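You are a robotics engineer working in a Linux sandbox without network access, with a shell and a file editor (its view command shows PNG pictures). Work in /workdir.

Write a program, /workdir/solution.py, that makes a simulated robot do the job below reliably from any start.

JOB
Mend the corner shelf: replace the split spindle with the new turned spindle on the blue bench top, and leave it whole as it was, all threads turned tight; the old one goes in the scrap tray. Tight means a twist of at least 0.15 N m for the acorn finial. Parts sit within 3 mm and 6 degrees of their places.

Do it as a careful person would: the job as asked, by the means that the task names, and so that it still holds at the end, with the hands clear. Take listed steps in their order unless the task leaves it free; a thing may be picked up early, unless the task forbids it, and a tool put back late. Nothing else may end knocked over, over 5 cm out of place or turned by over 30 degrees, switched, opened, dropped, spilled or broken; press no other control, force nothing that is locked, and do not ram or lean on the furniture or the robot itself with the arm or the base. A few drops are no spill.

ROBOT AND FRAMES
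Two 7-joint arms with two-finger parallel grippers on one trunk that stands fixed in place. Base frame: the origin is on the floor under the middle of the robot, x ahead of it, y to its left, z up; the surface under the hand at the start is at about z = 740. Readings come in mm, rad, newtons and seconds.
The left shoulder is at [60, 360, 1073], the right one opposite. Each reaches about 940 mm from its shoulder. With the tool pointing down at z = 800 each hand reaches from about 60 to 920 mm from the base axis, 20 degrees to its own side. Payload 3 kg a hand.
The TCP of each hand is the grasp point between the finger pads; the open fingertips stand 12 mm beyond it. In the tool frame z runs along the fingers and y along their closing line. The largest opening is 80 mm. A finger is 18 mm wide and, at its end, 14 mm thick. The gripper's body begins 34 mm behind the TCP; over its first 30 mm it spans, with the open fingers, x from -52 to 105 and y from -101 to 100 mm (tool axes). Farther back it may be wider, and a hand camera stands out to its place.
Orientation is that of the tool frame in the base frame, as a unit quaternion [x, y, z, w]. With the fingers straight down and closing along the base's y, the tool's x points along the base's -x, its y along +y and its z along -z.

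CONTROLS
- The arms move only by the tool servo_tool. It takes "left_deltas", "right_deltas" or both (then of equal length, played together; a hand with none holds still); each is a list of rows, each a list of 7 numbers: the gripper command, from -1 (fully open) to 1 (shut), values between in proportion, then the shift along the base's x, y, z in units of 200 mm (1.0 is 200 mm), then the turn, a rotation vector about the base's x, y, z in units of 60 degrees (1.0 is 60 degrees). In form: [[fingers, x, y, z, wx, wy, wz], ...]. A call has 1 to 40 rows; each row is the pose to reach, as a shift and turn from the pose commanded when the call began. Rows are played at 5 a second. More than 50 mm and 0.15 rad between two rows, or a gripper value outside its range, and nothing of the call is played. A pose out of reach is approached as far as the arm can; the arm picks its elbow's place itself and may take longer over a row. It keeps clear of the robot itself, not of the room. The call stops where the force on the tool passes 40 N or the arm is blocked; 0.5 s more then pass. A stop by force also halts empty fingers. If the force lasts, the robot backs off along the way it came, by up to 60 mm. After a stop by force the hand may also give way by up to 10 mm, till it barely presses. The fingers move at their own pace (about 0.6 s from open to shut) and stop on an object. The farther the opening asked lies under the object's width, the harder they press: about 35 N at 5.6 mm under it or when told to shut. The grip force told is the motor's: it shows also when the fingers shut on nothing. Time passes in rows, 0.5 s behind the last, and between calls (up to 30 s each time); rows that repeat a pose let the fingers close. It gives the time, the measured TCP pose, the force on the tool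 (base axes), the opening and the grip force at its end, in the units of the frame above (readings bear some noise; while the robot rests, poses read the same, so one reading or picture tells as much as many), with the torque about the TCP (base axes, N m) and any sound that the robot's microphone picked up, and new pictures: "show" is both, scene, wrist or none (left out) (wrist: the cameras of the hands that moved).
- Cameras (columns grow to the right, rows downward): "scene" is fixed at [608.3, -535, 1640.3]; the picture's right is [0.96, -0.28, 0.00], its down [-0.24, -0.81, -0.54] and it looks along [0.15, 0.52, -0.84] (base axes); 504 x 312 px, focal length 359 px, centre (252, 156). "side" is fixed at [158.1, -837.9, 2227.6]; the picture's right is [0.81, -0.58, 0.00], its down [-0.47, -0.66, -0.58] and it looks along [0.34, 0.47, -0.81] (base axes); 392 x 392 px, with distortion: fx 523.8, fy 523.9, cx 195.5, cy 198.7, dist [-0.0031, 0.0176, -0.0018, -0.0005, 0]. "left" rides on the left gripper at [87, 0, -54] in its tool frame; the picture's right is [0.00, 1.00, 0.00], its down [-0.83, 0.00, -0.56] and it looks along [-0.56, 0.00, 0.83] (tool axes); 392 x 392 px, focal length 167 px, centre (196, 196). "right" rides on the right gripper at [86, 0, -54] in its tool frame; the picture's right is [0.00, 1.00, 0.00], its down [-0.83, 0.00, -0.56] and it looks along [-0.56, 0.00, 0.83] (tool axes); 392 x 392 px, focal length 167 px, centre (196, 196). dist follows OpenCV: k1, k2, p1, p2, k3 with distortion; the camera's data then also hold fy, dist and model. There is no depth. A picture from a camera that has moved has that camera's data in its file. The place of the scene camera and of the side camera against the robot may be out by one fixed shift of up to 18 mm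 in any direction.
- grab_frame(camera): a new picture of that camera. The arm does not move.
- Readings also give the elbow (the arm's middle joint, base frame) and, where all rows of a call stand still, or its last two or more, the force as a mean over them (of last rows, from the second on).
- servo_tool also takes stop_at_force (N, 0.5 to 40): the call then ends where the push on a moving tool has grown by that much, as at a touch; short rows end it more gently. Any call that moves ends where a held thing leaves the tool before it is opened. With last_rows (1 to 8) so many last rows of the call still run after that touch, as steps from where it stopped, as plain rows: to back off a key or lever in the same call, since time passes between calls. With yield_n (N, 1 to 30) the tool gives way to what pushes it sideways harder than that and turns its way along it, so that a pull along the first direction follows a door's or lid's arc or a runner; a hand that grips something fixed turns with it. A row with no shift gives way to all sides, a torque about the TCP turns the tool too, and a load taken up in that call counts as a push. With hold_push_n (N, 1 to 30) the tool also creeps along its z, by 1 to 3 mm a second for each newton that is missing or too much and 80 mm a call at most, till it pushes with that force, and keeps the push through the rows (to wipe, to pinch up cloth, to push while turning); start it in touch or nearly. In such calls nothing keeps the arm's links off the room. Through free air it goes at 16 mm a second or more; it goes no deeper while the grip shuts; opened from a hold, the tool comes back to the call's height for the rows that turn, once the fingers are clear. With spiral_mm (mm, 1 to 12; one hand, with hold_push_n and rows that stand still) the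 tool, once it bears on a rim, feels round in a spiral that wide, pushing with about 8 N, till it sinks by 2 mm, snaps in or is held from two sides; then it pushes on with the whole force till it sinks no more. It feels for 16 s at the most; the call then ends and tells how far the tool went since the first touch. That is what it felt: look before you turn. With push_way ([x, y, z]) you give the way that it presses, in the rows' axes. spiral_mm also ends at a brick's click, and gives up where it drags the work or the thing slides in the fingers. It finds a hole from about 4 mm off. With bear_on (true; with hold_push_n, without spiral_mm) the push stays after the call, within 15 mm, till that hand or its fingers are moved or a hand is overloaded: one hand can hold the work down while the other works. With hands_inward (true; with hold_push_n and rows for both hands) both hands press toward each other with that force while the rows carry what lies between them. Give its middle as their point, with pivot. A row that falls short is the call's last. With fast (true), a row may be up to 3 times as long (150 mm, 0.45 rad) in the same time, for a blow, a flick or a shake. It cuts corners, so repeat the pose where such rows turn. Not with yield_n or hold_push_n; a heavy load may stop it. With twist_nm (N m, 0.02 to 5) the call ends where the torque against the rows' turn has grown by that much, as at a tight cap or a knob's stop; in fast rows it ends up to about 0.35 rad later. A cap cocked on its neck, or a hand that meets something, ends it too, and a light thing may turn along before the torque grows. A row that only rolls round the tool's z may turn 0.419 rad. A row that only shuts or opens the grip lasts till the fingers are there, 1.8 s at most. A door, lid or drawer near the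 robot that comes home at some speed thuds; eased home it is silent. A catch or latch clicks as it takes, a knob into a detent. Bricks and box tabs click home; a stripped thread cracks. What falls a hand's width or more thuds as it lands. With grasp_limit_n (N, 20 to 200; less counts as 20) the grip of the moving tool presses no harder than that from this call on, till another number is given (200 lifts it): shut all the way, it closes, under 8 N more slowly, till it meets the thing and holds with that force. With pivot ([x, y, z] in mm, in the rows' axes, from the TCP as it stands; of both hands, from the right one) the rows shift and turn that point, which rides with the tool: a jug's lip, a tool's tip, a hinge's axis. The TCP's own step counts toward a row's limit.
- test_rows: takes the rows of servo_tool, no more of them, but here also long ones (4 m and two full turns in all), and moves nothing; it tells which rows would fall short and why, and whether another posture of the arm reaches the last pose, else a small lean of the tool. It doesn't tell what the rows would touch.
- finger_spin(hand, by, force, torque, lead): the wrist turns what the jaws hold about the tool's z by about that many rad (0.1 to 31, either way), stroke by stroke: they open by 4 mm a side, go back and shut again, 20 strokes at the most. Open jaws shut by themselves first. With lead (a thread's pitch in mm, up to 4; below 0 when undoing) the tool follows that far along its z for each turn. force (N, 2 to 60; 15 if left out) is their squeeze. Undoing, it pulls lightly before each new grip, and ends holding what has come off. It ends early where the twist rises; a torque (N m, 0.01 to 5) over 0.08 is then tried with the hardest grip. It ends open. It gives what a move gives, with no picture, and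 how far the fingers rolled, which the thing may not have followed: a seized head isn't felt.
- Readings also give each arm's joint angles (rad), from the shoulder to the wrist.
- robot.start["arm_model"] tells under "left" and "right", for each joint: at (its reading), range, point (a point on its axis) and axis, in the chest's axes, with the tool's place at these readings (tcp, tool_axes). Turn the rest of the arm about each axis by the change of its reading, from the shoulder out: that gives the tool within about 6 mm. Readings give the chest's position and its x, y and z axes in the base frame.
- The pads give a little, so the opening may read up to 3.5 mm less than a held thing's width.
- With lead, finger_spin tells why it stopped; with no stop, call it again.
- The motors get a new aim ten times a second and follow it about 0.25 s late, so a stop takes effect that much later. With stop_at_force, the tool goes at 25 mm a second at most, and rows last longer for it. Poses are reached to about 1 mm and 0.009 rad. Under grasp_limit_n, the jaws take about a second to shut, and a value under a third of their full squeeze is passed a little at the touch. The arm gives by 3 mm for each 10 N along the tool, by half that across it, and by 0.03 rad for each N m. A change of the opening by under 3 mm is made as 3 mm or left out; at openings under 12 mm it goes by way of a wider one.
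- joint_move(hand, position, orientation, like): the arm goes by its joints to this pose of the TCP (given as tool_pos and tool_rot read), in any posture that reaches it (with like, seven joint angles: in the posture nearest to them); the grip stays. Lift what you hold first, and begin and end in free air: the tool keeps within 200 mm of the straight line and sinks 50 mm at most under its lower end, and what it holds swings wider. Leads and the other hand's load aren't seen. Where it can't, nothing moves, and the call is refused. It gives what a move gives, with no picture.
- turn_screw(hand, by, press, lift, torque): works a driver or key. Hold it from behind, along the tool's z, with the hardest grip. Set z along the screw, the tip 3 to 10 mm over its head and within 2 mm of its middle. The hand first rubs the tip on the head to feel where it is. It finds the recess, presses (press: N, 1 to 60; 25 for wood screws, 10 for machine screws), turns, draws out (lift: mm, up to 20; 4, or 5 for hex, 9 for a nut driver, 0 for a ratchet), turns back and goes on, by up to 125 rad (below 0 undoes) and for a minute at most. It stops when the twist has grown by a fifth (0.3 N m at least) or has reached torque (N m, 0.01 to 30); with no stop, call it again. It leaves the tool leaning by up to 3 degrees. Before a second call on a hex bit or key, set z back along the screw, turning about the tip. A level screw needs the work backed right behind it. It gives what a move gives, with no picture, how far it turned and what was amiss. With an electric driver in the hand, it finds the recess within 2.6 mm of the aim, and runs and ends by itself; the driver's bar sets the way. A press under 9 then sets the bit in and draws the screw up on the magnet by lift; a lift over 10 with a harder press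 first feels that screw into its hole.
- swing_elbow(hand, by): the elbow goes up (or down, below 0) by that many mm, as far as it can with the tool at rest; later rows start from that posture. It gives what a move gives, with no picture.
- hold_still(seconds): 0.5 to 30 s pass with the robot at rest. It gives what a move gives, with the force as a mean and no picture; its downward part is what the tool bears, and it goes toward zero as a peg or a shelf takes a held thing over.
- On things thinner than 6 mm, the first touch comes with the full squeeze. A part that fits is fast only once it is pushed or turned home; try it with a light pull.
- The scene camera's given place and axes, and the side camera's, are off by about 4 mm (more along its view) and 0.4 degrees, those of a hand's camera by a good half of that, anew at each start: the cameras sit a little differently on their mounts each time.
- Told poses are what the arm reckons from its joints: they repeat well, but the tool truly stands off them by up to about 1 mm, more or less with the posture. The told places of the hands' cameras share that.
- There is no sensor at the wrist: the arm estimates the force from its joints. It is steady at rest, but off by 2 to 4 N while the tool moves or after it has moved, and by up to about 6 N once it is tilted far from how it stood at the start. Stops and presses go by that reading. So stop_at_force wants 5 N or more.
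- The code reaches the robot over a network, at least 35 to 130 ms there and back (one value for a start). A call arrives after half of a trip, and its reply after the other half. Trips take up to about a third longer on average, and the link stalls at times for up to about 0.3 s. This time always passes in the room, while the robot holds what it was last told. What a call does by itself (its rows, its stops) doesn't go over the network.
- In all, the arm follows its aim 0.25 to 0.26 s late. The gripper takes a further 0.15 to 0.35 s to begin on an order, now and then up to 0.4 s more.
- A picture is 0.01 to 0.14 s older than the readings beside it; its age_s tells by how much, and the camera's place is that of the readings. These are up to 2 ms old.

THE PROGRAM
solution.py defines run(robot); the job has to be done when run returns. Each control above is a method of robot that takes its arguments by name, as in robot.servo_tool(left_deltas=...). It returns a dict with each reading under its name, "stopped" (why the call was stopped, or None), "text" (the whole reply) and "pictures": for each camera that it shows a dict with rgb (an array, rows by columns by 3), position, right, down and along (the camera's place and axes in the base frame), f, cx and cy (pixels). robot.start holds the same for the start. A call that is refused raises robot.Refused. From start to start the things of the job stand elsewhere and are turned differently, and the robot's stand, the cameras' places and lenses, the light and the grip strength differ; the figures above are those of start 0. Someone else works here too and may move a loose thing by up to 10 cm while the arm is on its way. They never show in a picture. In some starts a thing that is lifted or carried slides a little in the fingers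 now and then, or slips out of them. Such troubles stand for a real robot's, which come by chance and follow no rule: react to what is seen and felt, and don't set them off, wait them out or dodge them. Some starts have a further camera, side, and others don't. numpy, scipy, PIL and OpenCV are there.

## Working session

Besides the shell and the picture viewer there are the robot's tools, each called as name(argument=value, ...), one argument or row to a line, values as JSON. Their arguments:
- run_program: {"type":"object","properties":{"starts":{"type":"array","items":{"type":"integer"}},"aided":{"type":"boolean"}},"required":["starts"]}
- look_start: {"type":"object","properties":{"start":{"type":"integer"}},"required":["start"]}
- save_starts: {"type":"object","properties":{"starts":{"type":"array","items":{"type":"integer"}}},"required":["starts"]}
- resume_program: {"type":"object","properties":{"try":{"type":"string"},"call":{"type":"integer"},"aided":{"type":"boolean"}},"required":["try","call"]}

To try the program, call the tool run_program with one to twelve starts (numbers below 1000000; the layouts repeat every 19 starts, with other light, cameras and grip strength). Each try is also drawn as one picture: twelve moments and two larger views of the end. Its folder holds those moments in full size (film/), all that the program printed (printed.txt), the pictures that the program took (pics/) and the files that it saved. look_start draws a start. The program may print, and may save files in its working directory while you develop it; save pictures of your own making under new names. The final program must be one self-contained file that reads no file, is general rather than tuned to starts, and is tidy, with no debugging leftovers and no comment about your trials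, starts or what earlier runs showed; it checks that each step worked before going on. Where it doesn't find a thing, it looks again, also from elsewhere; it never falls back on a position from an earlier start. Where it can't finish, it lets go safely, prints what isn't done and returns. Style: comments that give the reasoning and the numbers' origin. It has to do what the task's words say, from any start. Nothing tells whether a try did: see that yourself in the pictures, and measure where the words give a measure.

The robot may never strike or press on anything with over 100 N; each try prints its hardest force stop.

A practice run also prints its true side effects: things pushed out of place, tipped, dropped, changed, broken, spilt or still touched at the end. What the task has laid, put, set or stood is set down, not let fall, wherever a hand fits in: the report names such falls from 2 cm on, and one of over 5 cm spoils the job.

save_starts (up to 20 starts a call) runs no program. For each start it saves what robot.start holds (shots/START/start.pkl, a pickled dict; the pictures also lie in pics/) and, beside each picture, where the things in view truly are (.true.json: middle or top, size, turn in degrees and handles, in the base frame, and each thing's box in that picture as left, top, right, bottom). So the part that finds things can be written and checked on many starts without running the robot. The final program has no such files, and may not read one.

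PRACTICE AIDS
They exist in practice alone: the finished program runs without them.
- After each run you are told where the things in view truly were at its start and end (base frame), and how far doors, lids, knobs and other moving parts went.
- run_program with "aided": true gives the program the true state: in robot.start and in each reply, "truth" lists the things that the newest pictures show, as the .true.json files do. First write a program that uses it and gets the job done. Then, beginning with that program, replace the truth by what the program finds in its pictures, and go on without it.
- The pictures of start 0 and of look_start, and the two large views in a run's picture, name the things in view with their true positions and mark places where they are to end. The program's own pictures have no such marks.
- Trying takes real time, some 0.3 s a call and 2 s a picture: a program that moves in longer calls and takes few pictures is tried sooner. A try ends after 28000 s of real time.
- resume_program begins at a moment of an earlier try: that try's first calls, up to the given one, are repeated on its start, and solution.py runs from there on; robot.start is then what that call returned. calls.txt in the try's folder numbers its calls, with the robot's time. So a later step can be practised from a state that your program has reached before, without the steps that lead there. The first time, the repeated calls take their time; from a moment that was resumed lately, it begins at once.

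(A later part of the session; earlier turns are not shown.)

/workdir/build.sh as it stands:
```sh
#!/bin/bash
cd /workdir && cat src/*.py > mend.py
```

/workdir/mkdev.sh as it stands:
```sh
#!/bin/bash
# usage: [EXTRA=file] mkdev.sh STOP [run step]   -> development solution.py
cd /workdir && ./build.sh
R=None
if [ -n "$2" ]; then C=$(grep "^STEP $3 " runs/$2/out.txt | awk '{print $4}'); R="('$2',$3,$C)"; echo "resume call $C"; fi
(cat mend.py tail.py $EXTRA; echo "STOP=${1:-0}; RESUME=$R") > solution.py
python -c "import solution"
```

```bash
cd /workdir && cat src/d_job.py
```

```text
# ------------------------------------------------------------------- the job
YAWS = np.radians(np.arange(0, 360, 10))
TIPPING = -0.82             # the lean at which the back of the hand all but touches the bench
STOOPING = 0.55             # the lean at which its camera does
LAYING = -0.61              # the lean at which its back clears the tray's rim
CELL = 5.0
XS, YS = np.arange(150, 1100, CELL), np.arange(-900, 600, CELL)
# Spots to look at that between them show all the bench in reach.
OUTLOOKS = list(np.array([(620, -150), (620, 200), (500, -480), (400, -150), (780, -400)]))
SCRAP, SLIDE_BACK = "put the split spindle in the tray", "leave the shelf where it stood"


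def on_chart(cells, points):
    indices = [(points[..., 0] - XS[0]) / CELL, (points[..., 1] - YS[0]) / CELL]
    return map_coordinates(cells, indices, order=0, mode="nearest")


def largest_patch(cells):
    _, labels = cv2.connectedComponents(cells.astype(np.uint8), connectivity=4)
    return (labels == np.bincount(labels[cells > 0], minlength=1).argmax()).astype(np.uint8)


def outline_of(cells, gap):
    return spaced(cv2.convexHull(np.argwhere(cells))[:, 0] * CELL + [XS[0], YS[0]], gap)[0]


def distance(points, spots):
    """The least distance in plan."""
    return cKDTree(points[:, :2]).query(spots)[0].min()


def low_hold(part, spine, along, yaw, lean):
    """A hold on a fallen part, with the fingers' lowest corner 2 mm over what it lies on."""
    _, width, height, rounding = part.core
    depth = rounding + width * abs(spine[2, 1]) + height * abs(spine[2, 2])
    corner = 12 * np.cos(lean) + 9 * abs(np.sin(lean))      # a finger ends 12 mm past the TCP and is 18 mm wide
    return raised(tool_pose(moved(spine, (along, 0, 0)), yaw, lean), corner + 2 - depth)


def holds(part, frame):
    """The holds to carry a part that stands at frame, or else to bring it a step nearer to standing.

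    A lying part is taken by its neck with the hand leaning far back; leaning forward then stands it on
    its foot. A rail that was stood on end so is taken again from its top side and laid down the same way.
    """
    spine = frame @ part.spine
    if not isinstance(part, Rail):
        if frame[2, 2] > 0.9:
            return [tool_pose(moved(frame, (0, 0, part.hold)), yaw) for yaw in YAWS]
    elif frame[2, 2] > 0.9:         # 6 mm off its middle, the camera sees a stud hole
        return [frame @ pose(yaw=yaw) @ tool_pose((-6, 0, part.hold), 0) for yaw in (0, np.pi)]
    elif spine[2, 0] > 0.9:
        return [spine @ low_hold(part, pose(), part.neck, 0, TIPPING)]
    return [low_hold(part, spine, part.neck, heading(spine[:, 0]), TIPPING)]


def makeshift_holds(part):
    """Any holds that get a part out of a tight spot."""
    spine = part.pose @ part.spine
    yaws = [heading(spine[:, 0]) + yaw for yaw in YAWS
            if abs(np.cos(yaw)) > 0.9 or abs(spine[2, 0]) > 0.7 or isinstance(part, Finial)]
    stations = np.linspace(-1, 1, part.neck // 4 | 1) * part.neck * 1.35
    grips = list(itertools.product(stations, yaws))
    if isinstance(part, Spindle):
        grips += [(0, heading(spine[:, 0]) + yaw) for yaw in (-np.pi / 2, np.pi / 2)]
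    return [low_hold(part, spine, *grip, lean) for grip in grips for lean in (0, -0.4, 0.4, -0.75)]


def opening_for(part, tool):
    """A part that is taken by its ends needs the fingers wider apart."""
    across = abs(tool[:3, 1] @ (part.pose @ part.spine)[:3, 0])
    return min(80, max(part.width + PLAY, (across > 0.5) * 2 * (part.core[0] * across + part.core[3] + 8)))


class Job:
    def __init__(self, robot):
        self.robot, self.hand, self.idle = robot, Hand(robot, "right"), Hand(robot, "left")
        self.shelf, self.block = Thing("shelf", BOARD, BOARD_FACE), Thing("block", BLOCK, BLOCK_FACE)
        self.tray = Thing("tray", TRAY)
        self.spindles = [Spindle("spindle", SPINDLE, self.shelf, pose(*xy, BOARD_TOP - TENON)) for xy in SOCKETS]
        self.new, self.old = Spindle("new spindle", SPINDLE, self.block, BLOCK_HOLES[0]), None
        self.new.fitted = False
        self.rails = [Rail("lower rail", LOWER_RAIL, self.shelf, pose(SPAN / 2, 0, RAIL_SEAT), RAIL_FACE),
                      Rail("upper rail", UPPER_RAIL, self.shelf, pose(0, SPAN / 2, RAIL_SEAT, np.pi / 2), RAIL_FACE)]
        self.finials = [Finial(f"{name} finial", FINIAL, self.shelf, pose(*xy, RAIL_TOP))
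                        for name, xy in zip(("first", "corner", "third"), POSTS)]
        self.things = [self.shelf, self.block, self.tray, self.new] + self.spindles + self.rails + self.finials
        self.bare = np.full((len(XS), len(YS)), -1)     # 1 for bare bench, 0 for anything else, -1 where unseen
        self.room = np.zeros(self.bare.shape)           # how far it is to anything but bare bench
        self.leaflet = self.rim = NO_POINTS
        self.blocked = []                               # poses that the hand couldn't get down to
        self.dragged = np.zeros(2)

    # ---- knowing where things are
    def scene(self, root):
        """The pieces of a thing and its parts, in its own frame, and all other pieces in the room's."""
        body = root.shape + [piece for t in self.things if t.base is root for piece in placed(t.shape, t.place)]
        others = [t for t in self.things if root not in (t, t.root)]
        held = pieces_of(t for t in others if t.base is self.hand)
        return body, pieces_of(t for t in others if t.base is not self.hand) + [(HIDDEN, points) for _, points in held]

    def obstacles(self, but=()):
        standing = [t for t in self.things if t.base is not self.hand and t not in but]
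        return np.vstack([bulk(standing), self.leaflet, self.rim])

    def look_from(self, tool):
        """A picture from that pose, or from as near to it as the arm's reach and the leaflet allow."""
        tool = self.hand.nearest(tool)
        sheet = self.leaflet[self.leaflet[:, 2] > tool[2, 3]]
        for _ in range(20):
            if distance(sheet, [tool[:2, 3]]) < 125:
                tool = self.hand.nearest(pose(-10) @ tool)
        self.travel(self.aloft(tool))
        return self.hand.look()

    def look_down(self, spot, height, turn=0.0):
        """A picture with a spot of the bench near its middle; the camera sits 87 mm back, 54 mm up and looks ahead."""
        yaw = heading(spot - self.hand.shoulder[:2]) + turn
        return self.look_from(pose(*spot, BENCH, yaw) @ tool_pose((87 - 0.55 * (height + 54), 0, height), 0))

    def seek(self, thing):
        """Look for the shelf, the block or the tray from high up: where it last was, then all over the bench."""
        body, others = self.scene(thing)
        spots = [] if thing.place is None else [middle(placed(body, thing.place))]
        for turn, spot in itertools.product((0, 0.8), spots + OUTLOOKS):
            for _ in range(2):          # a find at the picture's side is checked in the middle of another
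                picture = self.look_down(spot, 400, turn)
                place, match = search(body, picture, spot, others)
                if match < PLAUSIBLE:
                    break
                aimed, spot = spot, middle(placed(body, place))
                if np.linalg.norm(spot - aimed) < 80:
                    thing.place = place
                    return picture
        raise Failed(f"the {thing.name} can't be found")

    def ground(self):
        """A function that gives the least height for points: the bench's, the board's or, past the rim, sky-high."""
        heights = np.full(self.bare.shape, 1e4)
        for points, height in ((self.rim, BENCH), (moved(self.shelf.pose, BOARD_FACE), BENCH + BOARD_TOP)):
            cells = np.round((points[:, 1::-1] - [YS[0], XS[0]]) / CELL).astype(np.int32)
            cv2.fillConvexPoly(heights, cv2.convexHull(cells), height)
        return partial(on_chart, cv2.erode(heights, np.ones((3, 3), np.uint8)))

    def look_round(self, spot, height):
        """Pictures of a spot from four sides. What falls may shift other things, so those near it are placed afresh."""
        turns = np.radians([-90, 0, 90, 180])[::1 if self.hand.polar(self.hand.pose)[3] < 0 else -1]
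        pictures = [self.look_down(spot, height, turn) for turn in turns]
        for thing in self.things:
            if not thing.base and not thing.lost and np.linalg.norm(middle(pieces_of([thing])) - spot) < 250:
                body, others = self.scene(thing)
                place, match = fit(body, thing.pose, pictures, others)
                if match > SURE:
                    thing.place = place
        for picture in pictures:
            self.chart(picture)
        return pictures

    def find(self, part):
        """Hunt for a part: closely round where it last was, then from high up, then all over the bench."""
        part.lose("is lost")
        self.hand.go(self.aloft(self.hand.pose), 25)
        self.hand.fingers(80)
        berths = [(self.shelf, part.seat)] + [(self.block, hole) for hole in BLOCK_HOLES if isinstance(part, Spindle)]
        last = (part.pose @ part.spine)[:2, 3]
        for spot, height in [(last, 150)] + [(spot, 330) for spot in [last] + OUTLOOKS]:
            place = part.pose
            for _ in range(3):
                pictures = self.look_round(spot, height)
                likely = [place] + [base.pose @ berth for base, berth in berths]
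                place, match = hunt(part, pictures, spot, height, self.scene(part)[1], self.ground(), likely)
                if match < PLAUSIBLE:
                    break
                aimed, spot = spot, (place @ part.spine)[:2, 3]
                if height == 150 and np.linalg.norm(spot - aimed) < 70:
                    part.place, part.lost = place, False
                    for base, berth in berths:      # it may have dropped straight back in
                        off = inv(base.pose @ berth) @ place
                        if np.linalg.norm(off[:3, 3] * [1, 1, 0.3]) < 3 and off[2, 2] > 0.995:
                            part.base, part.place = base, berth if off[2, 3] < 2 else berth @ off
                    return
                height = 150
        raise Failed(f"the {part.name} can't be found")

    def chart(self, picture):
        """Note where the picture shows bare bench, and so where its rim, 35 mm high, runs.

        What known things cover counts as bare till it is seen: they are kept track of.
        """
        known = cv2.dilate(picture.draw(pieces_of(self.things)), np.ones((9, 9), np.uint8))
        covered = picture.from_above(known, XS, YS, BENCH) > 0
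        bench = picture.from_above(cv2.medianBlur(picture.bench, 5), XS, YS, BENCH, unseen=-100)
        self.bare[covered & (self.bare < 0)] = 1
        self.bare = np.where(covered | (bench < 0), self.bare, bench > 0.5)
        top = largest_patch(self.bare > 0)      # the floor beyond the rim has the same colour
        self.room = CELL * cv2.distanceTransform(top, cv2.DIST_L2, 5)
        self.rim = np.array([(x, y, BENCH + z) for x, y in outline_of(top, 10) for z in (15, 35)])

    def survey(self):
        self.idle.retire()
        pictures = [self.seek(thing) for thing in (self.shelf, self.tray, self.block)]
        for picture in pictures + [self.look_down(np.array([440, -440]), 400)]:
            self.chart(picture)
        # All else on the bench is the leaflet behind the work, 270 mm high and leaning back by 20 degrees.
        strange = (self.bare == 0) & (self.ground()(np.dstack(np.meshgrid(XS, YS, indexing="ij"))) == BENCH)
        strange = cv2.morphologyEx(strange.astype(np.uint8), cv2.MORPH_OPEN, np.ones((7, 7), np.uint8))
        if strange.any():
            foot = outline_of(largest_patch(strange), 15)
            self.leaflet = np.array([(x + 0.36 * z, y, BENCH + z) for x, y in foot for z in range(0, 280, 20)])

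    def measure_shelf(self, calibrate=False):
        """Look at both rows from both sides. Such views can also show where the camera truly sits on the hand."""
        hand = self.hand
        views = [((SPAN / 2, 30, 152), -np.pi / 2), ((30, SPAN / 2, 152), np.pi),
                 ((SPAN / 2, 10, 170), np.pi / 2), ((10, SPAN / 2, 170), 0)]
        views = sorted((self.shelf.pose @ tool_pose(*view) for view in views), key=lambda view: hand.polar(view)[3],
                       reverse=bool(hand.polar(hand.pose)[3] > 0))
        self.put_away()
        hand.go(self.aloft(hand.pose), 25)
        hand.fingers(80)
        pictures = [self.look_from(view) for view in views]
        body, others = self.scene(self.shelf)
        mount = hand.mount.copy()
        place, match = fit(body, self.shelf.pose, pictures, others, calibrate=calibrate)
        if match < (0.65 if calibrate else 0.5):    # later on, a loose rail may lie on it
            hand.mount[:] = mount
            self.seek(self.shelf)
            raise Failed("the views of the shelf don't agree")
        self.shelf.place = place
        return pictures

    def find_split(self):
        self.make_room()
        pictures = self.measure_shelf(calibrate=True)
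        above = pieces_of(self.rails + self.finials)
        marks = [max(blemish(picture, spindle.pose, above) for picture in pictures) for spindle in self.spindles]
        if max(marks) <= 2 * sorted(marks)[-2]:
            raise Failed("no spindle stands out as split")
        self.old = self.spindles.pop(np.argmax(marks))
        self.old.name, self.new.seat = "split spindle", self.old.seat
        self.spindles.append(self.new)

    def check_load(self, picture):
        """Measure how the load sits in the fingers, as it may have slid; gives the match."""
        hand, part = self.hand, self.hand.load
        others = self.scene(part)[1]
        x, _, z, _ = (part.place @ part.spine)[:, 0]
        axes = hand.pose @ pose(pitch=np.arctan2(x, z))     # z along the part, y from pad to pad
        rail = isinstance(part, Rail)
        freedom = np.array([2, 1, 2, 0.005, 0.05, 0] if rail else [0.3, 1, 2, 0, 0.015, 0])
        found, match = fit(part.shape, part.pose, [picture], others, freedom / 2, axes, reaches=(4, 4, 3, 2.5))
        if match < 0.8:
            for along, down in itertools.product((-4, 0, 4) if rail else [0], range(-4, 13, 2)):
                start = raised(axes @ pose(z=along) @ inv(axes) @ part.pose, -down)
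                other, better = fit(part.shape, start, [picture], others, freedom, axes)
                better -= 0.02 * gap(other @ part.spine, part.pose @ part.spine)    # a slide needs good evidence
                if better > match:
                    found, match = other, better
        if match > 0.55:
            part.place = inv(hand.pose) @ found
        return match

    # ---- getting about
    def aloft(self, tool):
        """The pose, raised till the fingertips, the camera and the load pass 12 mm over everything."""
        low, load = [(0, 0, 12), (97, 0, -45)], self.hand.load
        if load:        # it may yet slide down as far as the fingertips
            low = np.vstack([low, points_of(placed(load.shape, load.place)) + (0, 0, 14)])
< truncated lines 269-504 >
...target[:3, 3], yaw_of(target), self.resting_lean())
                foot = points_of(placed(part.shape, target @ part.place))[:, 2].min()
                return self.set_down(raised(target, BENCH - foot))
        raise Failed(f"there is no free spot for the {part.name}")

    def set_down(self, target):
        """Lower the load till it touches, and let go."""
        hand, part = self.hand, self.hand.load
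        hand.go(raised(target, 12), 20)
        if hand.feel_down(target[2, 3] - 1.5, 2) > target[2, 3] + 7:
            raise Failed(f"something is in the way of the {part.name}")
        hand.let_go()
        if part.place[2, 2] > 0.9:      # what is nearly upright rocks on to its foot
            part.place = pose(*moved(part.place, (0, 0, part.hold)), yaw_of(part.place))
        part.place = raised(part.place, BENCH - bulk([part])[:, 2].min())

    def insert(self, base, seat, depth):
        """Lower a spindle into its socket, or a rail over its studs and tenons; these guide it for depth mm."""
        hand, part = self.hand, self.hand.load

        def plan():
            frame = base.pose @ seat
            frames = [frame] if isinstance(part, Rail) else [pose(*frame[:3, 3], yaw) for yaw in YAWS]
            return self.best([f @ inv(part.place) for f in frames], part.width + PLAY)
        for _ in range(2):
            target = self.approach(base, plan, depth + 8, placed(SOCKET * isinstance(part, Spindle), seat))
            hand.settle(raised(target, depth + 8))
            caught = np.inf
            while 3.5 < (height := hand.feel_down(target[2, 3] - 2, 2, tries=1) - target[2, 3]) < caught - 3:
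                caught = height         # on a rim, a stud, a tenon or the half lap's shoulder
                hand.wiggle()
            if height <= 3.5:
                hand.let_go()
                part.base, part.place = base, seat
                return
            hand.go(raised(hand.pose, depth + 8 - height), 5)
        raise Failed(f"the {part.name} doesn't go home")

    def put_away(self):
        """A spindle stands only in a hole: one of the block's or, at a pinch, its own socket."""
        part = self.hand.load
        holes = [hole for hole in BLOCK_HOLES if all(t.place is not hole for t in self.things)]
        if isinstance(part, Spindle) and part.place[2, 2] < -0.55 and holes:
            self.insert(self.block, holes[0], TENON)
        elif isinstance(part, Spindle) and -0.98 < part.place[2, 2] < -0.55:
            self.insert(self.shelf, part.seat, TENON)
        elif part:
            self.park()

    def fetch(self, part):
        """Get a part upright into the hand; a fallen one is put down and taken anew till it is."""
        for _ in range(6):
            if self.hand.load is part and part.place[2, 2] < -0.98 and abs(part.place[0, 3]) < 15:
                return
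            self.put_away()
            self.pick(part)
        raise Failed(f"the {part.name} can't be stood up")

    # ---- moving the whole shelf
    def make_room(self, avoid=None):
        """Slide the shelf, as little as will do, to where the hand can work on it; with avoid, 50 mm away from it."""
        def slack(shift):
            posts = moved(self.shelf.pose, [(*xy, 0) for xy in POSTS])[:, :2] + shift
            reaches = np.linalg.norm(posts - self.hand.shoulder[:2], axis=1)
            slacks = [765 - reaches.max(), reaches.min() - 335, distance(sheet, posts) - 118]
            if avoid is not None:
                slacks.append(distance(avoid, outline + shift) - distance(avoid, outline) - 40)
            return min(slacks)
        # Turning a finial swings the camera round at 107 mm, 150 mm over the bench.
        sheet = self.leaflet[self.leaflet[:, 2] > BENCH + 130]
        outline = moved(self.shelf.pose, BOARD[0][1])[:, :2]
        if slack(np.zeros(2)) >= 0:
            return
        self.put_away()
        others = np.vstack([points_of(self.scene(self.shelf)[1]), self.leaflet])
        berth = min(20, distance(others, outline) - 1)
        for shift in sorted(itertools.product(range(-200, 201, 5), repeat=2), key=np.linalg.norm):
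            if slack(shift) >= 10:
                swept = np.vstack([outline + share * np.array(shift) for share in np.linspace(0.2, 1, 5)])
                if distance(others, swept) >= berth and on_chart(self.room, swept).min() > 0:
                    return self.drag(np.array(shift, float))
        self.seek(self.shelf)
        raise Failed("there is no place to slide the shelf to")

    def drag(self, shift):
        """Slide the shelf by a rail, held where the palm and the camera fit between the finials, or else by a post."""
        def plan():
            tools = [rail.pose @ pose(yaw=yaw) @ tool_pose((28, 0, rail.hold), 0)
                     for rail in self.rails if rail.base is self.shelf for yaw in (0, np.pi)]
            tools = tools or [self.shelf.pose @ tool_pose((*xy, RAIL_SEAT), yaw) for xy in POSTS for yaw in YAWS]
            return self.best([tool for tool in tools if hand.spare_reach(pose(*shift) @ tool) > 0], opening)
        hand, opening = self.hand, Rail.width + PLAY
        self.straddle(self.shelf, plan)
        if not hand.grip(22, Rail.width):
            raise Failed("the shelf isn't between the fingers")
        hand.go(pose(*shift) @ hand.pose, 6)
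        self.shelf.place = pose(*shift) @ self.shelf.place
        self.dragged += shift
        hand.fingers(opening)

    def slide_back(self):
        if self.dragged.any():
            self.drag(-self.dragged)

    # ---- taking apart
    def wound(self, frame, way):
        """The hold on a finial that stands at frame, with the wrist wound back for a stroke that way."""
        distance, bearing, z, _, _ = self.hand.polar(raised(frame, Finial.hold))
        return self.hand.from_polar(distance, bearing, z, -way * STROKE / 2, 0)

    def unscrew(self, finial):
        """Turn a finial up to its stud's tip, 1 mm to the turn; the thread lets go a turn before that."""
        hand = self.hand
        self.straddle(finial, lambda: self.wound(finial.pose, 1))
        hand.roll_to_end(1)
        if not hand.grip(finial.width, finial.width):
            raise finial.lose("isn't between the fingers")
        finial.fitted, rise = False, STROKE / (2 * np.pi)
        count = max(2, round((STUD_TOP - finial.place[2, 3]) / rise))
        for k in range(count):
            hand.stroke(1, 20 if k else 200, keep=k == count - 1)
            finial.place = raised(finial.place, rise)

    def covering(self, part):
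        """The parts that hold a part on the shelf, topmost first."""
        stack = self.finials + self.rails[::-1] + [part]
        return [t for t in stack[:stack.index(part)] if t.base is self.shelf and not isinstance(part, Finial)]

    def take_off(self, part):
        for part in self.covering(part) * (part.base is self.shelf) + [part]:
            self.make_room()
            self.fetch(part)
            self.put_away()

    def in_tray(self, picture):
        """Whether the picture shows wood on the tray's floor; a spindle covers 900 square mm."""
        floor = moved(self.tray.pose, [(x, y, 10) for x in range(-64, 65, 2) for y in range(-44, 45, 2)])
        return 4 * picture.read(picture.wood * ~picture.hidden, picture.project(floor)).sum() > 300

    def lay_in_tray(self):
        """The hand can't lean far in the tray, so the spindle's foot is set on its floor and the rest is laid over."""
        def plan():
            return self.best([pose(*self.tray.pose[:3, 3], yaw) @ tool_pose((x, 0, 33), 0, LAYING)
                              for yaw in YAWS for x in (16, 26)], Spindle.width + PLAY)
        hand = self.hand
        end = self.approach(self.tray, plan, 100)
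        length = self.old.place[2, 3]
        foot = pose(*end[:2, 3], BENCH + 6, yaw_of(end)) @ pose(-np.sqrt(length ** 2 - 27 ** 2))
        arc = [foot @ tool_pose((length * np.sin(a), 0, length * np.cos(a)), 0, LAYING)
               for a in np.linspace(-LAYING, np.arccos(27 / length), 8)]
        hand.go(raised(arc[0], 8), 20)
        now = hand.pose
        hand.play([(0, (p - now)[:3, 3], (0, 0, 0)) for p in arc], grasp_limit_n=20, stop_at_force=15)
        hand.let_go()
        hand.go(raised(hand.pose, 100), 25)
        if not self.in_tray(hand.look()):
            raise self.old.lose("doesn't show in the tray")

    def scrap(self):
        if not (self.old.lost and self.in_tray(self.look_down(self.tray.pose[:2, 3], 250))):
            self.make_room()
            self.fetch(self.old)
            self.lay_in_tray()
        self.things.remove(self.old)

    # ---- putting together
    def unfitted(self):
        return [part for part in self.spindles + self.rails + self.finials if not part.fitted]

    def put_on(self, part):
        for other in self.covering(part):
            self.take_off(other)
        self.make_room()
        if isinstance(part, Rail) and not part.lost:
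            self.inspect()
        if part is self.unfitted()[0] and not (isinstance(part, Finial) and part.base is self.shelf):
            self.fetch(part)
        if part is not self.unfitted()[0]:      # others are missing, or had to come off to get at it
            return self.put_away()
        if isinstance(part, Spindle):
            self.insert(self.shelf, part.seat, TENON)
        elif isinstance(part, Rail):
            self.seat_rail(part)
        else:
            self.screw_on(part)
        part.fitted = True

    def seat_rail(self, rail):
        """Put a rail on, then press on it with the fingertips, whose height tells that it is home."""
        hand = self.hand
        self.insert(self.shelf, rail.seat, STUD_TOP - RAIL_SEAT)
        home = BENCH + RAIL_TOP + 12
        hand.go(raised(hand.pose, 26), 15)
        hand.fingers(0)
        height = hand.feel_down(home - 3, 2) - home
        hand.go(raised(hand.pose, 10), 10)      # the fingers mustn't scrape over it when they open
        if height > 2.5:
            raise rail.lose("doesn't sit down on its posts")

    def screw_on(self, finial):
        def plan():
            seat = self.shelf.pose @ finial.seat
            tool = self.wound(seat, -1)
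            return pose(*(seat - tool @ finial.place)[:3, 3]) @ tool
        hand = self.hand
        if finial.base is self.shelf:
            self.straddle(finial, lambda: self.wound(finial.pose, -1))
        else:
            # From any lower, the stud's tip would mirror the finial and be hard to see.
            target = self.approach(self.shelf, plan, 48, placed(STUD, finial.seat))
            hand.go(raised(target, 22), 10)
            hand.settle(raised(target, 22))
            hand.roll_to_end(-1)
            hand.feel_down(target[2, 3] + STUD_TOP - RAIL_TOP - 1.5, 2)
            hand.unload()
            finial.base, finial.place = self.shelf, finial.seat
            # Six quick strokes stay half a turn short of the seat; the rest is felt for.
            for _ in range(6):
                hand.stroke(-1, 20)
        self.tighten(finial)
        finial.place = finial.seat
        self.check_seated(finial)

    def tighten(self, finial):
        """Turn till the wrist feels 0.2 N m. That reading is rough, so a nip follows, which adds 0.08 N m.

        The nip is kept short: pads that slip roll the finial, and the shelf with it, out of the fingers.
        """
        hand = self.hand
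        if not hand.grip(finial.width, finial.width):
            raise finial.lose("isn't on its stud")
        spins = (hand.call("finger_spin", hand=hand.side, by=12, force=15, torque=0.2, lead=1) for _ in range(4))
        tight = "twist" in next(filter(None, spins), "")
        if tight:
            hand.fingers(0, 28)
            hand.play([(0, (0, 0, 0), (0, 0, -turn)) for turn in (0.05, 0.1, 0.15)])
        hand.fingers(finial.width + PLAY)
        if not tight:
            raise Failed(f"the {finial.name} doesn't get tight")

    def check_seated(self, finial):
        """A finial that is tight well over its rail has jammed, and comes off again."""
        picture, others = self.hand.look(), self.scene(finial)[1]
        freedom = np.array([0.5, 0.5, 3, 0, 0, 0])
        finds = [fit(finial.shape, raised(finial.pose, height), [picture], others, freedom) for height in (0, 5)]
        found, match = max(finds, key=lambda find: find[1])
        height = (found - finial.pose)[2, 3]
        if match > SURE and height > 3:
            finial.place = raised(finial.seat, height)
            self.pick(finial)
            raise Failed(f"the {finial.name} jammed {height:.0f} mm over its seat")

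    def inspect(self):
        """See that every fitted part is in its place."""
        pictures = self.measure_shelf()
        for part in (part for part in self.spindles + self.rails + self.finials if part.fitted):
            _, match = fit(part.shape, part.pose, pictures, self.scene(part)[1], ON_BENCH / 8, reaches=(3, 2.5))
            if match < 0.4:
                print(part.lose("is missing from the shelf"))

    def steps(self):
        yield "find the shelf, the new spindle and the tray", self.survey
        yield "tell which spindle is split", self.find_split
        while parts := self.covering(self.old):
            yield f"take off the {parts[0].name}", partial(self.take_off, parts[0])
        yield SCRAP, self.scrap
        for _ in range(20):
            if parts := self.unfitted():
                yield f"fit the {parts[0].name}", partial(self.put_on, parts[0])
                if not self.unfitted():
                    yield "look the shelf over", self.inspect
        yield SLIDE_BACK, self.slide_back

    def attempt(self, what, step):
        """Each step starts from how things stand, so it can simply be tried again."""
        for _ in range(6):
            try:
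                if not self.hand.load and not self.hand.opening:
                    self.hand.let_go()
                if abs(self.hand.reading("joint angles")[2]) > 1.2:     # the first and third joints have wound up
                    self.retire()
                step()
                return True
            except (Failed, self.robot.Refused) as trouble:
                print(f"Trying to {what}: {trouble}")
        return False

    def retire(self):
        self.travel(tool_pose((540, -360, 1140), 0))
        self.hand.retire()


def run(robot):
    job = Job(robot)
    failed = next((what for what, step in job.steps() if not job.attempt(what, step)), None)
    job.attempt("put down what the hand holds", job.put_away)
    job.attempt("clear the hand away", job.retire)
    undone = [failed] * bool(failed) + [SCRAP] * (job.old in [None, *job.things])
    undone += [f"fit the {part.name}" for part in [job.new, *job.unfitted()] if not part.fitted]
    undone += [SLIDE_BACK] * bool(job.dragged.any())
    print("Not done: " + "; ".join(dict.fromkeys(undone)) if undone else "The shelf is mended.")
```

```bash
cd /workdir && sed -n 264,510p src/d_job.py
```

```text
    def aloft(self, tool):
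        """The pose, raised till the fingertips, the camera and the load pass 12 mm over everything."""
        low, load = [(0, 0, 12), (97, 0, -45)], self.hand.load
        if load:        # it may yet slide down as far as the fingertips
            low = np.vstack([low, points_of(placed(load.shape, load.place)) + (0, 0, 14)])
        tops = points_of(pieces_of(t for t in self.things if t is not load))[:, 2]
        return raised(tool, max(0, tops.max(initial=BENCH) + 12 - moved(tool, low)[:, 2].min()))

    def route(self, near, far):
        """The poses that a load passes between one near the shelf and one farther off, where it is turned.

        The way avoids the shelf's inner corner, which the hand can't reach into: small parts go
        round the outside of the gallery, rails along their own line.
        """
        def stop(spot):
            reach, bearing, _, _, _ = hand.polar(shelf @ pose(*spot))
            _, begun, z, roll, lean = hand.polar(near)
            return hand.from_polar(reach, bearing, max(z, far[2, 3]), np.clip(roll + begun - bearing, -2.7, 2.7), lean)

        def cost(spots):
            line = np.vstack([np.linspace(a, b, 40) for a, b in zip([first, *spots], [*spots, last])])
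            inside = (line.min(1) > 5 - out) * (1 - ramp(np.linalg.norm(line, axis=1), 170, 220))
            return np.linalg.norm(np.diff(line, axis=0), axis=1) @ (1 + 20 * inside[1:]) + 30 * len(spots)
        hand, shelf, out = self.hand, self.shelf.pose, 0 if isinstance(self.hand.load, Rail) else 20
        first, last = (moved(inv(shelf), tool[:3, 3])[:2] for tool in (near, far))
        spots = {(x, -out)[::way] for x in (-out, SPAN / 2, SPAN + 25) for way in (1, -1)} | {(185, 185)}
        spots = [s for s in sorted(spots) if hand.spare_reach(stop(s)) > 0 and clearance(stop(s), 30, self.leaflet) > 8]
        way = min((way for count in range(4) for way in itertools.permutations(spots, count)), key=cost)
        return [stop(spot) for spot in way] + [hand.within(stop(last), 690)] * bool(twist(near, far) > 0.5)

    def travel(self, target):
        """Go up, across and down."""
        hand = self.hand
        start, end = self.aloft(hand.pose), self.aloft(target)
        hand.go(start, 25)
        if hand.load and gap(start, end) > 30:
            centre = self.shelf.pose @ pose(60, 60)
            leaving = gap(start, centre) < gap(end, centre)
            for stop in self.route(start, end) if leaving else self.route(end, start)[::-1]:
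                hand.go(stop)
        hand.go(end)
        hand.go(target, 25)

    def merit(self, tool, opening, points):
        """Above 0 if the hand can come down to a pose; higher with room round it, reach to spare and a short way."""
        hand = self.hand
        reach = hand.spare_reach(tool)
        if sum(gap(tool, other) < 15 and twist(tool, other) < 0.3 for other in self.blocked) > 1:
            return 0
        near = points[np.linalg.norm(points - tool[:3, 3], axis=1) < 220]
        room = reach > 0 and min(clearance(raised(tool, height), opening, near) for height in (0, 25, 50))
        roll = abs(hand.polar(tool)[3] - hand.polar(hand.pose)[3])
        way = twist(tool, hand.pose) / 2 + roll + min(np.hypot(*(tool - hand.pose)[:2, 3]), 10) / 20
        return (room > 0.4) * (20 + min(room, 10) + min(reach, 24) / 4 - way)

    def best(self, tools, opening=None, part=None):
        """The pose of most merit, with the fingers that far open, or as far as the part needs."""
        tools = [self.hand.from_polar(*self.hand.polar(tool)) for tool in tools]    # this levels the jaws
        points = self.obstacles()
        merits = [self.merit(tool, opening or opening_for(part, tool), points) for tool in tools]
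        if not any(merits):
            raise NoRoom("the hand has no room or reach for that")
        return tools[np.argmax(merits)]

    def approach(self, thing, plan, height, marks=()):
        """Come to hover height over plan(), a pose that depends on where the thing is; gives that pose.

        Someone may have moved the thing, so it is looked at from a safe height first, then from close by.
        """
        hand, least = self.hand, 0.55 if thing is self.tray else SURE       # the tray's model is the roughest
        for tries in range(8):
            hover = raised(plan(), height)
            if tries and np.hypot(*(hover - hand.pose)[:2, 3]) < 10 and twist(hover, hand.pose) < 0.2:
                hand.go(hover, 25)
            else:
                self.travel(self.aloft(hover))
            picture, root = hand.look(), thing.root
            body, others = self.scene(root)
            place, match = fit(body, root.pose, [picture], others)
            if isinstance(hand.load, Rail):     # it hides its own row, so the shelf was measured beforehand
                if match < PLAUSIBLE or gap(place, root.pose) > 5:
                    raise Failed("the shelf isn't where it was")
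            elif match >= least:
                root.place = place
                for mark in placed(marks, place):
                    root.place = pinpoint(mark, picture) @ place
            elif least > PLAUSIBLE or not isinstance(root, Part):   # a part just found on the board may show poorly
                (self.find if isinstance(root, Part) else self.seek)(root)
                least = PLAUSIBLE
                continue
            if hand.load:
                self.check_load(picture)
            aim = plan()
            if gap(raised(aim, height), hand.pose) < 5 and twist(aim, hand.pose) < 0.05:
                return aim
        raise Failed(f"the {thing.name} can't be made out")

    def straddle(self, thing, plan):
        """Bring the open fingers down round a thing."""
        hand = self.hand
        target = self.approach(thing, plan, 48)
        hand.fingers(opening_for(thing, target) if isinstance(thing, Part) else Rail.width + PLAY)
        hand.go(raised(target, 48))
        if hand.feel_down(target[2, 3]) > target[2, 3] + 4:
            self.blocked.append(target)
            raise Failed(f"the fingers met something on their way to the {thing.name}")
        hand.settle(target)

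    # ---- taking and putting
    def pick(self, part):
        def plan():
            tools = holds(part, part.pose)
            if isinstance(part, Rail) and part.pose[2, 2] > 0.9:        # the same hold has to reach the shelf
                fittings = holds(part, self.shelf.pose @ part.seat)
                tools = [tool for tool, fitting in zip(tools, fittings) if self.hand.spare_reach(fitting) > 5]
            try:
                return self.best(tools, part=part)
            except NoRoom:
                return self.best(makeshift_holds(part), part=part)
        # A loose rail that is moved along its length at the last moment still gets caught, but in the wrong place.
        least = SURE * (isinstance(part, Rail) and not part.base and not part.lost)
        if part.lost:
            self.find(part)
        try:
            plan()
        except NoRoom:
            self.unblock(part)
        if isinstance(part, Finial) and part.base is self.shelf:
            self.unscrew(part)
        else:
            self.straddle(part, plan)
        self.lift(part, least)

    def unblock(self, part):
        """Make way to a fallen part: move as few other parts as will do, or slide the shelf off, or else push it."""
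        def clear(tool, points):
            return self.merit(tool, opening_for(part, tool), points)
        loose = {t: bulk([t]) for t in self.things if isinstance(t, Part) and t is not part}
        fixed, around = self.obstacles(loose), self.obstacles([*loose, self.shelf])
        tools = [tool for tool in makeshift_holds(part) if clear(tool, around)]
        ways = [[t for t in loose if not clear(tool, loose[t])] for tool in tools if clear(tool, fixed)]
        if ways:
            for blocker in min(ways, key=len):
                self.take_off(blocker)
        elif tools and self.ground()((part.pose @ part.spine)[None, :3, 3]) == BENCH:
            self.make_room(bulk([part]))
        else:
            self.shove(part)
        self.find(part)

    def shove(self, part):
        """Push a fallen part by one end, with the shut fingers 2 mm over the ground, to where it has most room."""
        hand, spine, points = self.hand, part.pose @ part.spine, self.obstacles([part])
        half, floor = moved(inv(spine), bulk([part]))[:, 0].max(), self.ground()(spine[None, :3, 3])[0]
        pushes = []
        for end, turn, side, way in itertools.product((1, -1), np.radians(range(-40, 41, 10)), (-7, 0, 7), (1, -1)):
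            line = pose(*moved(spine, (-end * half, 0, 0))[:2], floor, heading(end * spine[:, 0]) + turn)
            path = [line @ tool_pose((x, side, 14), way * np.pi / 2) for x in range(-24, 60, 16)]
            if all(self.merit(tool, 0, points) for tool in path):
                room = distance(points[points[:, 2] > floor + 5], moved(line, [(56 + half, 0, 0)])[:, :2])
                pushes.append((min(room, 45) - 20 * abs(turn) - abs(side), path))     # a glancing push slips off
        if not pushes:
            raise NoRoom(f"the hand can't get at the {part.name}")
        start, *path = max(pushes, key=lambda push: push[0])[1]
        self.travel(raised(start, 48))
        hand.fingers(0)
        if hand.feel_down(start[2, 3]) < start[2, 3] + 4:
            hand.play([(0, (tool - start)[:3, 3], (0, 0, 0)) for tool in path], stop_at_force=10)
        else:
            self.blocked.append(start)

    def lift(self, part, least):
        """Draw a part straight up, slowly while studs or a socket guide it.

        The shelf has to stay behind, and the part has to show in the fingers with at least that match.
        """
        hand, shelf = self.hand, self.shelf
        place = inv(shelf.pose) @ part.pose
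        hand.take(part)
        hand.go(raised(hand.pose, 12), 5)
        picture = hand.look()
        if gap(place, part.seat) < 10:
            body, others = self.scene(shelf)
            found, match = fit(body, raised(shelf.pose, 3), [picture], others, ANYHOW * [1, 1, 2, 0.2, 0.2, 0.2])
            if match > 0.5 and ((found - shelf.pose) @ place)[2, 3] > 7:
                hand.go(raised(hand.pose, -12), 3)
                hand.let_go()
                part.base, part.place = shelf, place
                raise Failed(f"the {part.name} still holds on to the shelf")
        if self.check_load(picture) < least:
            self.set_down(raised(hand.pose, -12))
            raise part.lose("doesn't sit in the fingers as it should")
        hand.go(raised(hand.pose, 20), 8)

    def resting_lean(self):
        """The lean at which to put the load down: upright if the hold allows, else on end or as it lay."""
        hand, part = self.hand, self.hand.load
        x, y, z, _ = part.place[:, 2]
        if abs(y) < 0.5 and z < -0.55:
            return min(np.arctan2(-x, -z), STOOPING)
        x, _, z, _ = (part.place @ part.spine)[:, 0]
        if isinstance(part, Rail) and z < -0.55:
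            return np.arctan2(-x, -z)
        lean = hand.polar(hand.pose)[4]
        ahead, _, up = tool_pose((0, 0, 0), 0, lean)[:3, :3] @ (x, 0, z)
        return np.clip(lean - ahead * up, TIPPING, STOOPING)

    def free_spots(self, lean):
        """Poses of the hand that put its load on bare bench, the best first."""
        hand, part, points = self.hand, self.hand.load, self.obstacles()
        frame = tool_pose((0, 0, 0), 0, lean) @ part.place
        held = points_of(placed(part.shape, frame))
        grid = np.array([spot for spot in itertools.product(XS[::5], YS[::5], YAWS[::3])
                         if 380 < np.hypot(*(hand.shoulder[:2] - spot[:2])) < 690])
        spots, ways = grid[:, :2], np.column_stack([np.cos(grid[:, 2]), np.sin(grid[:, 2])])
        feet = spots[:, None] + ways[:, None] * np.linspace(held[:, 0].min() + 7, held[:, 0].max() - 7, 12)[:, None]
        # Open fingers reach 45 mm out; the palm 107 mm, and it comes down to 46 mm over the bench.
        spare = np.min([on_chart(self.room, feet).min(1) - 45, cKDTree(points[:, :2]).query(feet)[0].min(1) - 60,
                        cKDTree(points[points[:, 2] > BENCH + 42, :2]).query(spots)[0] - 125], axis=0)
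        # The way should be short, but what isn't upright yet may roll or topple, and wants more room.
        way = np.linalg.norm(spots - middle(pieces_of([self.shelf])), axis=1)
        order = np.argsort(way - 20 * np.minimum(spare, 50) * (frame[2, 2] < 0.99), kind="stable")
        return [tool_pose((x, y, BENCH - held[:, 2].min()), yaw, lean) for x, y, yaw in grid[order[spare[order] > 0]]]

    def park(self):
        """Put the load on a spot where it can be taken again, and that a last look shows to be bare."""
        hand, part, points = self.hand, self.hand.load, self.obstacles()

        def easy(tool):
            return hand.spare_reach(tool) > 50 and self.merit(tool, part.width + PLAY, points)
        for _ in range(4):
            lean = self.resting_lean()
            spots = (tool for tool in self.free_spots(lean)
                     if easy(tool) and any(map(easy, holds(part, tool @ part.place))))
            target = self.best(itertools.islice(spots, 8), part.width + PLAY)
            self.travel(self.aloft(target))
            picture = hand.look()
            self.check_load(picture)
            self.chart(picture)
            if any(np.allclose(target[:2], spot[:2]) for spot in self.free_spots(lean)):
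                target = tool_pose(target[:3, 3], yaw_of(target), self.resting_lean())
                foot = points_of(placed(part.shape, target @ part.place))[:, 2].min()
                return self.set_down(raised(target, BENCH - foot))
        raise Failed(f"there is no free spot for the {part.name}")

    def set_down(self, target):
        """Lower the load till it touches, and let go."""
```

```bash
cd /workdir && cat tail.py stress.py brief.py; ls /tmp/chk.py && cat /tmp/chk.py
```

```text
# ---- development harness (not part of the program)
import sys, time, pickle, traceback
sys.path.insert(0, '/workdir')
from dev import Rec, extra
from dims import shelf_from
np.set_printoptions(precision=2, suppress=True, linewidth=220)
OUT = None
def log(*a): _print(*a, file=OUT, flush=True)
class Rec2(Rec):
    n = 0
    def _put(s, n, k, v):
        Rec._put(s, n, k, v)
        if n == 'start': return
        Rec2.n += 1
        if n != 'grab_frame':
            side = 'left' if 'left_deltas' in k or k.get('hand') == 'left' else 'right'
            o = {a: b for a, b in k.items() if 'deltas' not in a and a != 'hand'}
            log(f"   .{Rec2.n} {v['clock']:.0f}s {side[0]} {len(k.get(side+'_deltas',[]))}", v[side+'_tool_pos'], 'q3', v[side+'_joint angles'][2], 'q7', v[side+'_joint angles'][6], 'F', v[side+'_ft_force'], 'w', v[side+'_grip_width'], v[side+'_gripper_force'], o or '', ' | '.join(x for x in extra(v).split(' | ') if 'so far' not in x)[:150])
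        else: Rec2.truth = v.get('truth')
def kind(shape):
    for n, s in (('shelf', BOARD), ('acorn', FINIAL), ('spindle', SPINDLE), ('rail', LOWER_RAIL), ('block', BLOCK), ('tray', TRAY)):
        if shape[0][1].shape == s[0][1].shape and shape[0][0] == s[0][0]: return n
def err(shape, W, T):
    k = kind(shape)
    if not T or W is None: return ''
    try:
        if k == 'shelf':
            o, a, R = shelf_from(T); S = pose(*o, 740, a); c = [65, 65, 0]
            return np.r_[(moved(W, c) - moved(S, c))[:2], np.degrees(wrapped(yaw_of(W) - a))]
        c = moved(W, {'acorn': (0, 0, 19), 'spindle': (0, 0, 38), 'rail': (2, 0, 9), 'block': (0, 0, 49), 'tray': (0, 0, 17)}[k])
        t = min((t for t in T if {'block': 'spindle'}.get(k, k) in t['name'] and 'centre' in t), key=lambda t: np.linalg.norm(c - t['centre']))
        return c - t['centre'], 'tilt', round(float(np.degrees(np.arccos(np.clip(W[2, 2], -1, 1)))), 1), t['tilt']
    except Exception: return '?'
_fit, _search, _hunt, _look, _blemish, _attempt = fit, search, hunt, Hand.look, blemish, Job.attempt
DEPTH = [0]; FITS = None
small = lambda ps: [(l, p.astype(np.float32)) for l, p in ps]
def fit(shape, start, pictures, others=(), freedom=ON_BENCH, axes=None, **k):
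    mount = pictures[0].mount.copy()
    W, m = _fit(shape, start, pictures, others, freedom, axes, **k)
    if not DEPTH[0]:
        held = axes is not None and np.allclose(axes[:3, 3], pictures[0].tool[:3, 3])
        pickle.dump(([p.n for p in pictures], small(shape), start, small(others), freedom, axes, k, mount, W, m), FITS); FITS.flush()
        log(f"  fit@{pictures[0].n}", 'held' if held else '', kind(shape), round(m, 2), (inv(pictures[0].tool) @ W)[:3, 3] if held else np.r_[W[:3, 3], np.degrees(yaw_of(W))], 'err', err(shape, W, pictures[0].truth),
            pictures[0].mount * [1, 1, 1, 1e3, 1e3, 1e3] if k.get('calibrate') else '')
    return W, m
def search(shape, picture, *a, **k):
    DEPTH[0] += 1
    try: W, m = _search(shape, picture, *a, **k)
    finally: DEPTH[0] -= 1
    log(f"  search@{picture.n}", kind(shape), round(m, 2), None if W is None else np.r_[W[:3, 3], np.degrees(yaw_of(W))], 'err', err(shape, W, picture.truth))
    return W, m
def hunt(part, pictures, centre, radius, others, *a, **k):
    DEPTH[0] += 1; t = time.time()
    try: W, m = _hunt(part, pictures, centre, radius, others, *a, **k)
    finally: DEPTH[0] -= 1
    with open('hunts.pkl', 'ab') as f: pickle.dump(([p.n for p in pictures], part.name, JOB.all.index(part), centre, radius, pictures[0].mount.copy(), snapshot(JOB), W, m), f)
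    log(f"  hunt@{pictures[0].n}", part.name, round(m, 2), None if W is None else np.r_[W[:3, 3], np.degrees(yaw_of(W))], 'err', err(part.shape, W, sum((p.truth or [] for p in pictures), [])), f'{time.time()-t:.0f}s')
    return W, m
_pinpoint = pinpoint
def pinpoint(piece, picture):
    s = _pinpoint(piece, picture); log(f"  pinpoint@{picture.n}", s[:2, 3]); return s
def blemish(picture, spindle, others):
    b = _blemish(picture, spindle, others)
    if b: log(f"  blemish@{picture.n}", spindle[:2, 3].round(), round(b, 3))
    return b
def look(self):
    p = _look(self); p.n = Rec2.n - N0; p.truth = Rec2.truth
    if self.load and p.truth:
        t = min((t for t in p.truth if 'centre' in t), key=lambda t: np.linalg.norm(p.tool[:3, 3] - t['centre']) + 1e3 * (self.load.name.split()[-1] not in t['name']))
        log(f'  inhand@{p.n}', t['name'], moved(inv(p.tool), t['centre']).round(1), 'tilt', t.get('tilt'))
    return p
Hand.look = look
def snapshot(self):
    def enc(v):
        if isinstance(v, (Thing, Hand)): return ('ref', self.all.index(v))
        if isinstance(v, list) and v and isinstance(v[0], Thing): return ('refs', [self.all.index(t) for t in v])
        return v
    return [{a: enc(v) for a, v in vars(o).items() if a not in ('robot', 'reply', 'all', 'shape', 'face', 'rest')} for o in self.all + [self]]
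def restore(self, st):
    objs = self.all = self.things + [self.hand, self.idle]
    for o, d in zip(objs + [self], st):
        for a, v in d.items():
            if isinstance(v, tuple) and v[0] == 'ref': v = objs[v[1]]
            if isinstance(v, tuple) and v[0] == 'refs': v = [objs[i] for i in v[1]]
            setattr(o, a, v)
HOOK = None
def attempt(self, what, step):
    global K, JOB
    K += 1; JOB = self
    if RESUME and K <= RESUME[1]:
        if K < RESUME[1]: return True
        restore(self, pickle.load(open(f'/workdir/runs/{RESUME[0]}/state{K}.pkl', 'rb')))
    if not hasattr(self, 'all'): self.all = self.things + [self.hand, self.idle]
    pickle.dump(snapshot(self), open(f'state{K}.pkl', 'wb'))
    log(f"STEP {K} call {Rec2.n} real {time.time()-T0:.0f}: {what}")
    if STOP and K >= STOP: raise SystemExit
    if HOOK: HOOK(self, K)
    return _attempt(self, what, step)
Job.attempt = attempt
_run, _print = run, print
def print(*a, **k):
    _print(*a, **k)
    if 'file' not in k: _print('PRINT', *a, file=OUT, flush=True)
def run(robot):
    global OUT, FITS, K, T0, N0
    OUT, FITS, K, T0 = open('out.txt', 'w'), open('fits.pkl', 'wb'), 0, time.time()
    N0 = Rec2.n = RESUME[2] if RESUME else 0
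    robot = Rec2(robot)
    if 'right_tool_pos' not in robot.start: robot.start = robot.hold_still(seconds=0.5)
    try: _run(robot)
    except SystemExit: pass
    except Exception: print(traceback.format_exc()[-900:])


# ---- forced drops (development only)
import os, zlib
_play, _lift = Hand.play, Job.lift
ARM = dict(dist=None, done=set(), rng=None)
WHICH = range(3, 15)
SEED = 0
def lift(self, part, least):
    if ARM['rng'] is None: ARM['rng'] = np.random.default_rng(zlib.crc32(str(self.shelf.pose.round()).encode()) + SEED)
    if K in WHICH and K not in ARM['done']:
        ARM['done'].add(K)
        ARM['dist'] = ARM['rng'].uniform(25, 130) if K <= 8 else ARM['rng'].uniform(30, 380)
        log('ARMED', K, ARM['dist'])
    else: ARM['dist'] = None
    _lift(self, part, least)
Job.lift = lift
def play(self, rows, **options):
    if self.load and ARM['dist'] is not None and not options:
        d = np.cumsum(np.linalg.norm(np.diff([np.zeros(3)] + [np.array(r[1], float) for r in rows], axis=0), axis=1))
        if d[-1] > ARM['dist']:
            k = int(np.searchsorted(d, ARM['dist'])); ARM['dist'] = None
            w = self.reading('grip_width') + 8
            _play(self, rows[:k + 1] + [(w, *r[1:]) for r in (rows[k:] + [rows[-1]] * 3)[:1]] * 4)
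            log('FORCED DROP', self.load.name, self.pose[:3, 3])
            self.fingers(0)
            return None
        ARM['dist'] -= d[-1]
    return _play(self, rows, **options)
Hand.play = play
"one-screen digest of dev runs: weak matches, large errors, blemish margins"
import sys,re,glob,collections
import numpy as np
for r in sys.argv[1:]:
  for f in sorted(glob.glob(f'runs/{r}*/out.txt')):
    L=open(f).read().split('\n'); M=collections.defaultdict(list); B=collections.defaultdict(float); pins=[]; w=0; first=None
    for l in L:
        if m:=re.match(r'\s+(fit|search)@(\d+)\s+(held)?\s*(\w+) ([\d.]+)',l): M[(m[1][0]+(m[3] or '')[:1],m[4])].append((int(m[2]),float(m[5])))
        if m:=re.match(r'\s+blemish@(\d+) (\[.*\]) ([\d.]+)',l):
            first=first or int(m[1])
            if int(m[1])<first+8: B[m[2]]=max(B[m[2]],float(m[3]))
        if m:=re.match(r'\s+pinpoint@\d+ \[(.*)\]',l): pins.append(round(float(np.hypot(*map(float,m[1].split()))),1))
        w+=' r 40 ' in l
    o=[]
    for k,v in M.items():
        best=collections.defaultdict(float)
        for n,x in v: best[n]=max(best[n],x)
        n=min(best,key=best.get); o.append(f'{k[0]}.{k[1]} {best[n]}@{n}')
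    print(f.split('/')[1],'|',', '.join(o),'| blem',sorted(B.values())[-3:],'| pin',pins,'| wiggles',w)
/tmp/chk.py
import numpy as np
# end places: shelf, lower row (3), upper row (3), lower rail, upper rail, corner, third, first finial
E={310:[[628,-160],[674,-56],[625,-59],[576,-62],[726,-103],[729,-152],[732,-201],[623,-59],[729,-154],[724,-54],[527,-64],[734,-250]],
311:[[465,7],[576,-19],[564,29],[552,77],[540,-78],[492,-91],[445,-103],[563,31],[490,-91],[588,-66],[540,125],[397,-114]],
312:[[497,-62],[599,-14],[561,16],[522,46],[608,-83],[578,-122],[548,-161],[558,17],[577,-123],[639,-44],[483,77],[518,-200]],
313:[[558,-149],[670,-160],[652,-114],[634,-68],[643,-224],[597,-242],[551,-260],[652,-112],[595,-242],[689,-206],[616,-23],[506,-278]],
314:[[505,-23],[492,90],[451,62],[410,35],[560,76],[587,35],[614,-6],[449,61],[588,34],[533,117],[369,8],[642,-47]],
315:[[562,-191],[674,-178],[647,-137],[619,-96],[661,-246],[620,-273],[580,-302],[646,-135],[619,-275],[702,-218],[592,-55],[539,-329]],
316:[[490,-146],[601,-125],[571,-86],[542,-47],[592,-194],[553,-224],[514,-254],[570,-84],[551,-225],[631,-165],[512,-8],[475,-284]],
317:[[508,-259],[594,-185],[548,-167],[502,-148],[621,-249],[602,-295],[584,-340],[546,-166],[602,-296],[640,-204],[457,-130],[566,-386]],
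318:[[637,39],[745,73],[711,108],[677,144],[744,3],[709,-31],[674,-66],[710,110],[708,-32],[780,37],[643,179],[639,-100]],
320:[[463,-100],[570,-136],[563,-87],[556,-39],[529,-192],[480,-199],[431,-207],[563,-85],[478,-200],[578,-185],[549,10],[383,-214]],
323:[[729,-122],[835,-165],[830,-116],[826,-67],[790,-218],[741,-223],[692,-227],[830,-114],[739,-223],[839,-214],[822,-18],[643,-232]],
326:[[463,6],[542,87],[495,102],[448,117],[574,26],[560,-21],[545,-68],[493,103],[559,-23],[589,73],[401,131],[531,-115]]}
S=197
M=np.array([[102,102]]+[[S*k/4,0] for k in (1,2,3)]+[[0,S*k/4] for k in (1,2,3)]+[[S/2+2,0],[0,S/2+2],[0,0],[S,0],[0,S]])@[1,1j]
for k,b in E.items():
    B=np.array(b)@[1,1j]; ref=[0,9,10,11]
    za=M-M[ref].mean(); zb=B-B[ref].mean()
    r=np.sum(zb[ref]*za[ref].conj());r/=abs(r)
    print(k,'max off %.1f mm'%np.abs(zb-r*za).max())
```

```bash
cd /workdir && cp -r src src_v5 && ./mkdev.sh 0
```

```text
(no output)
```

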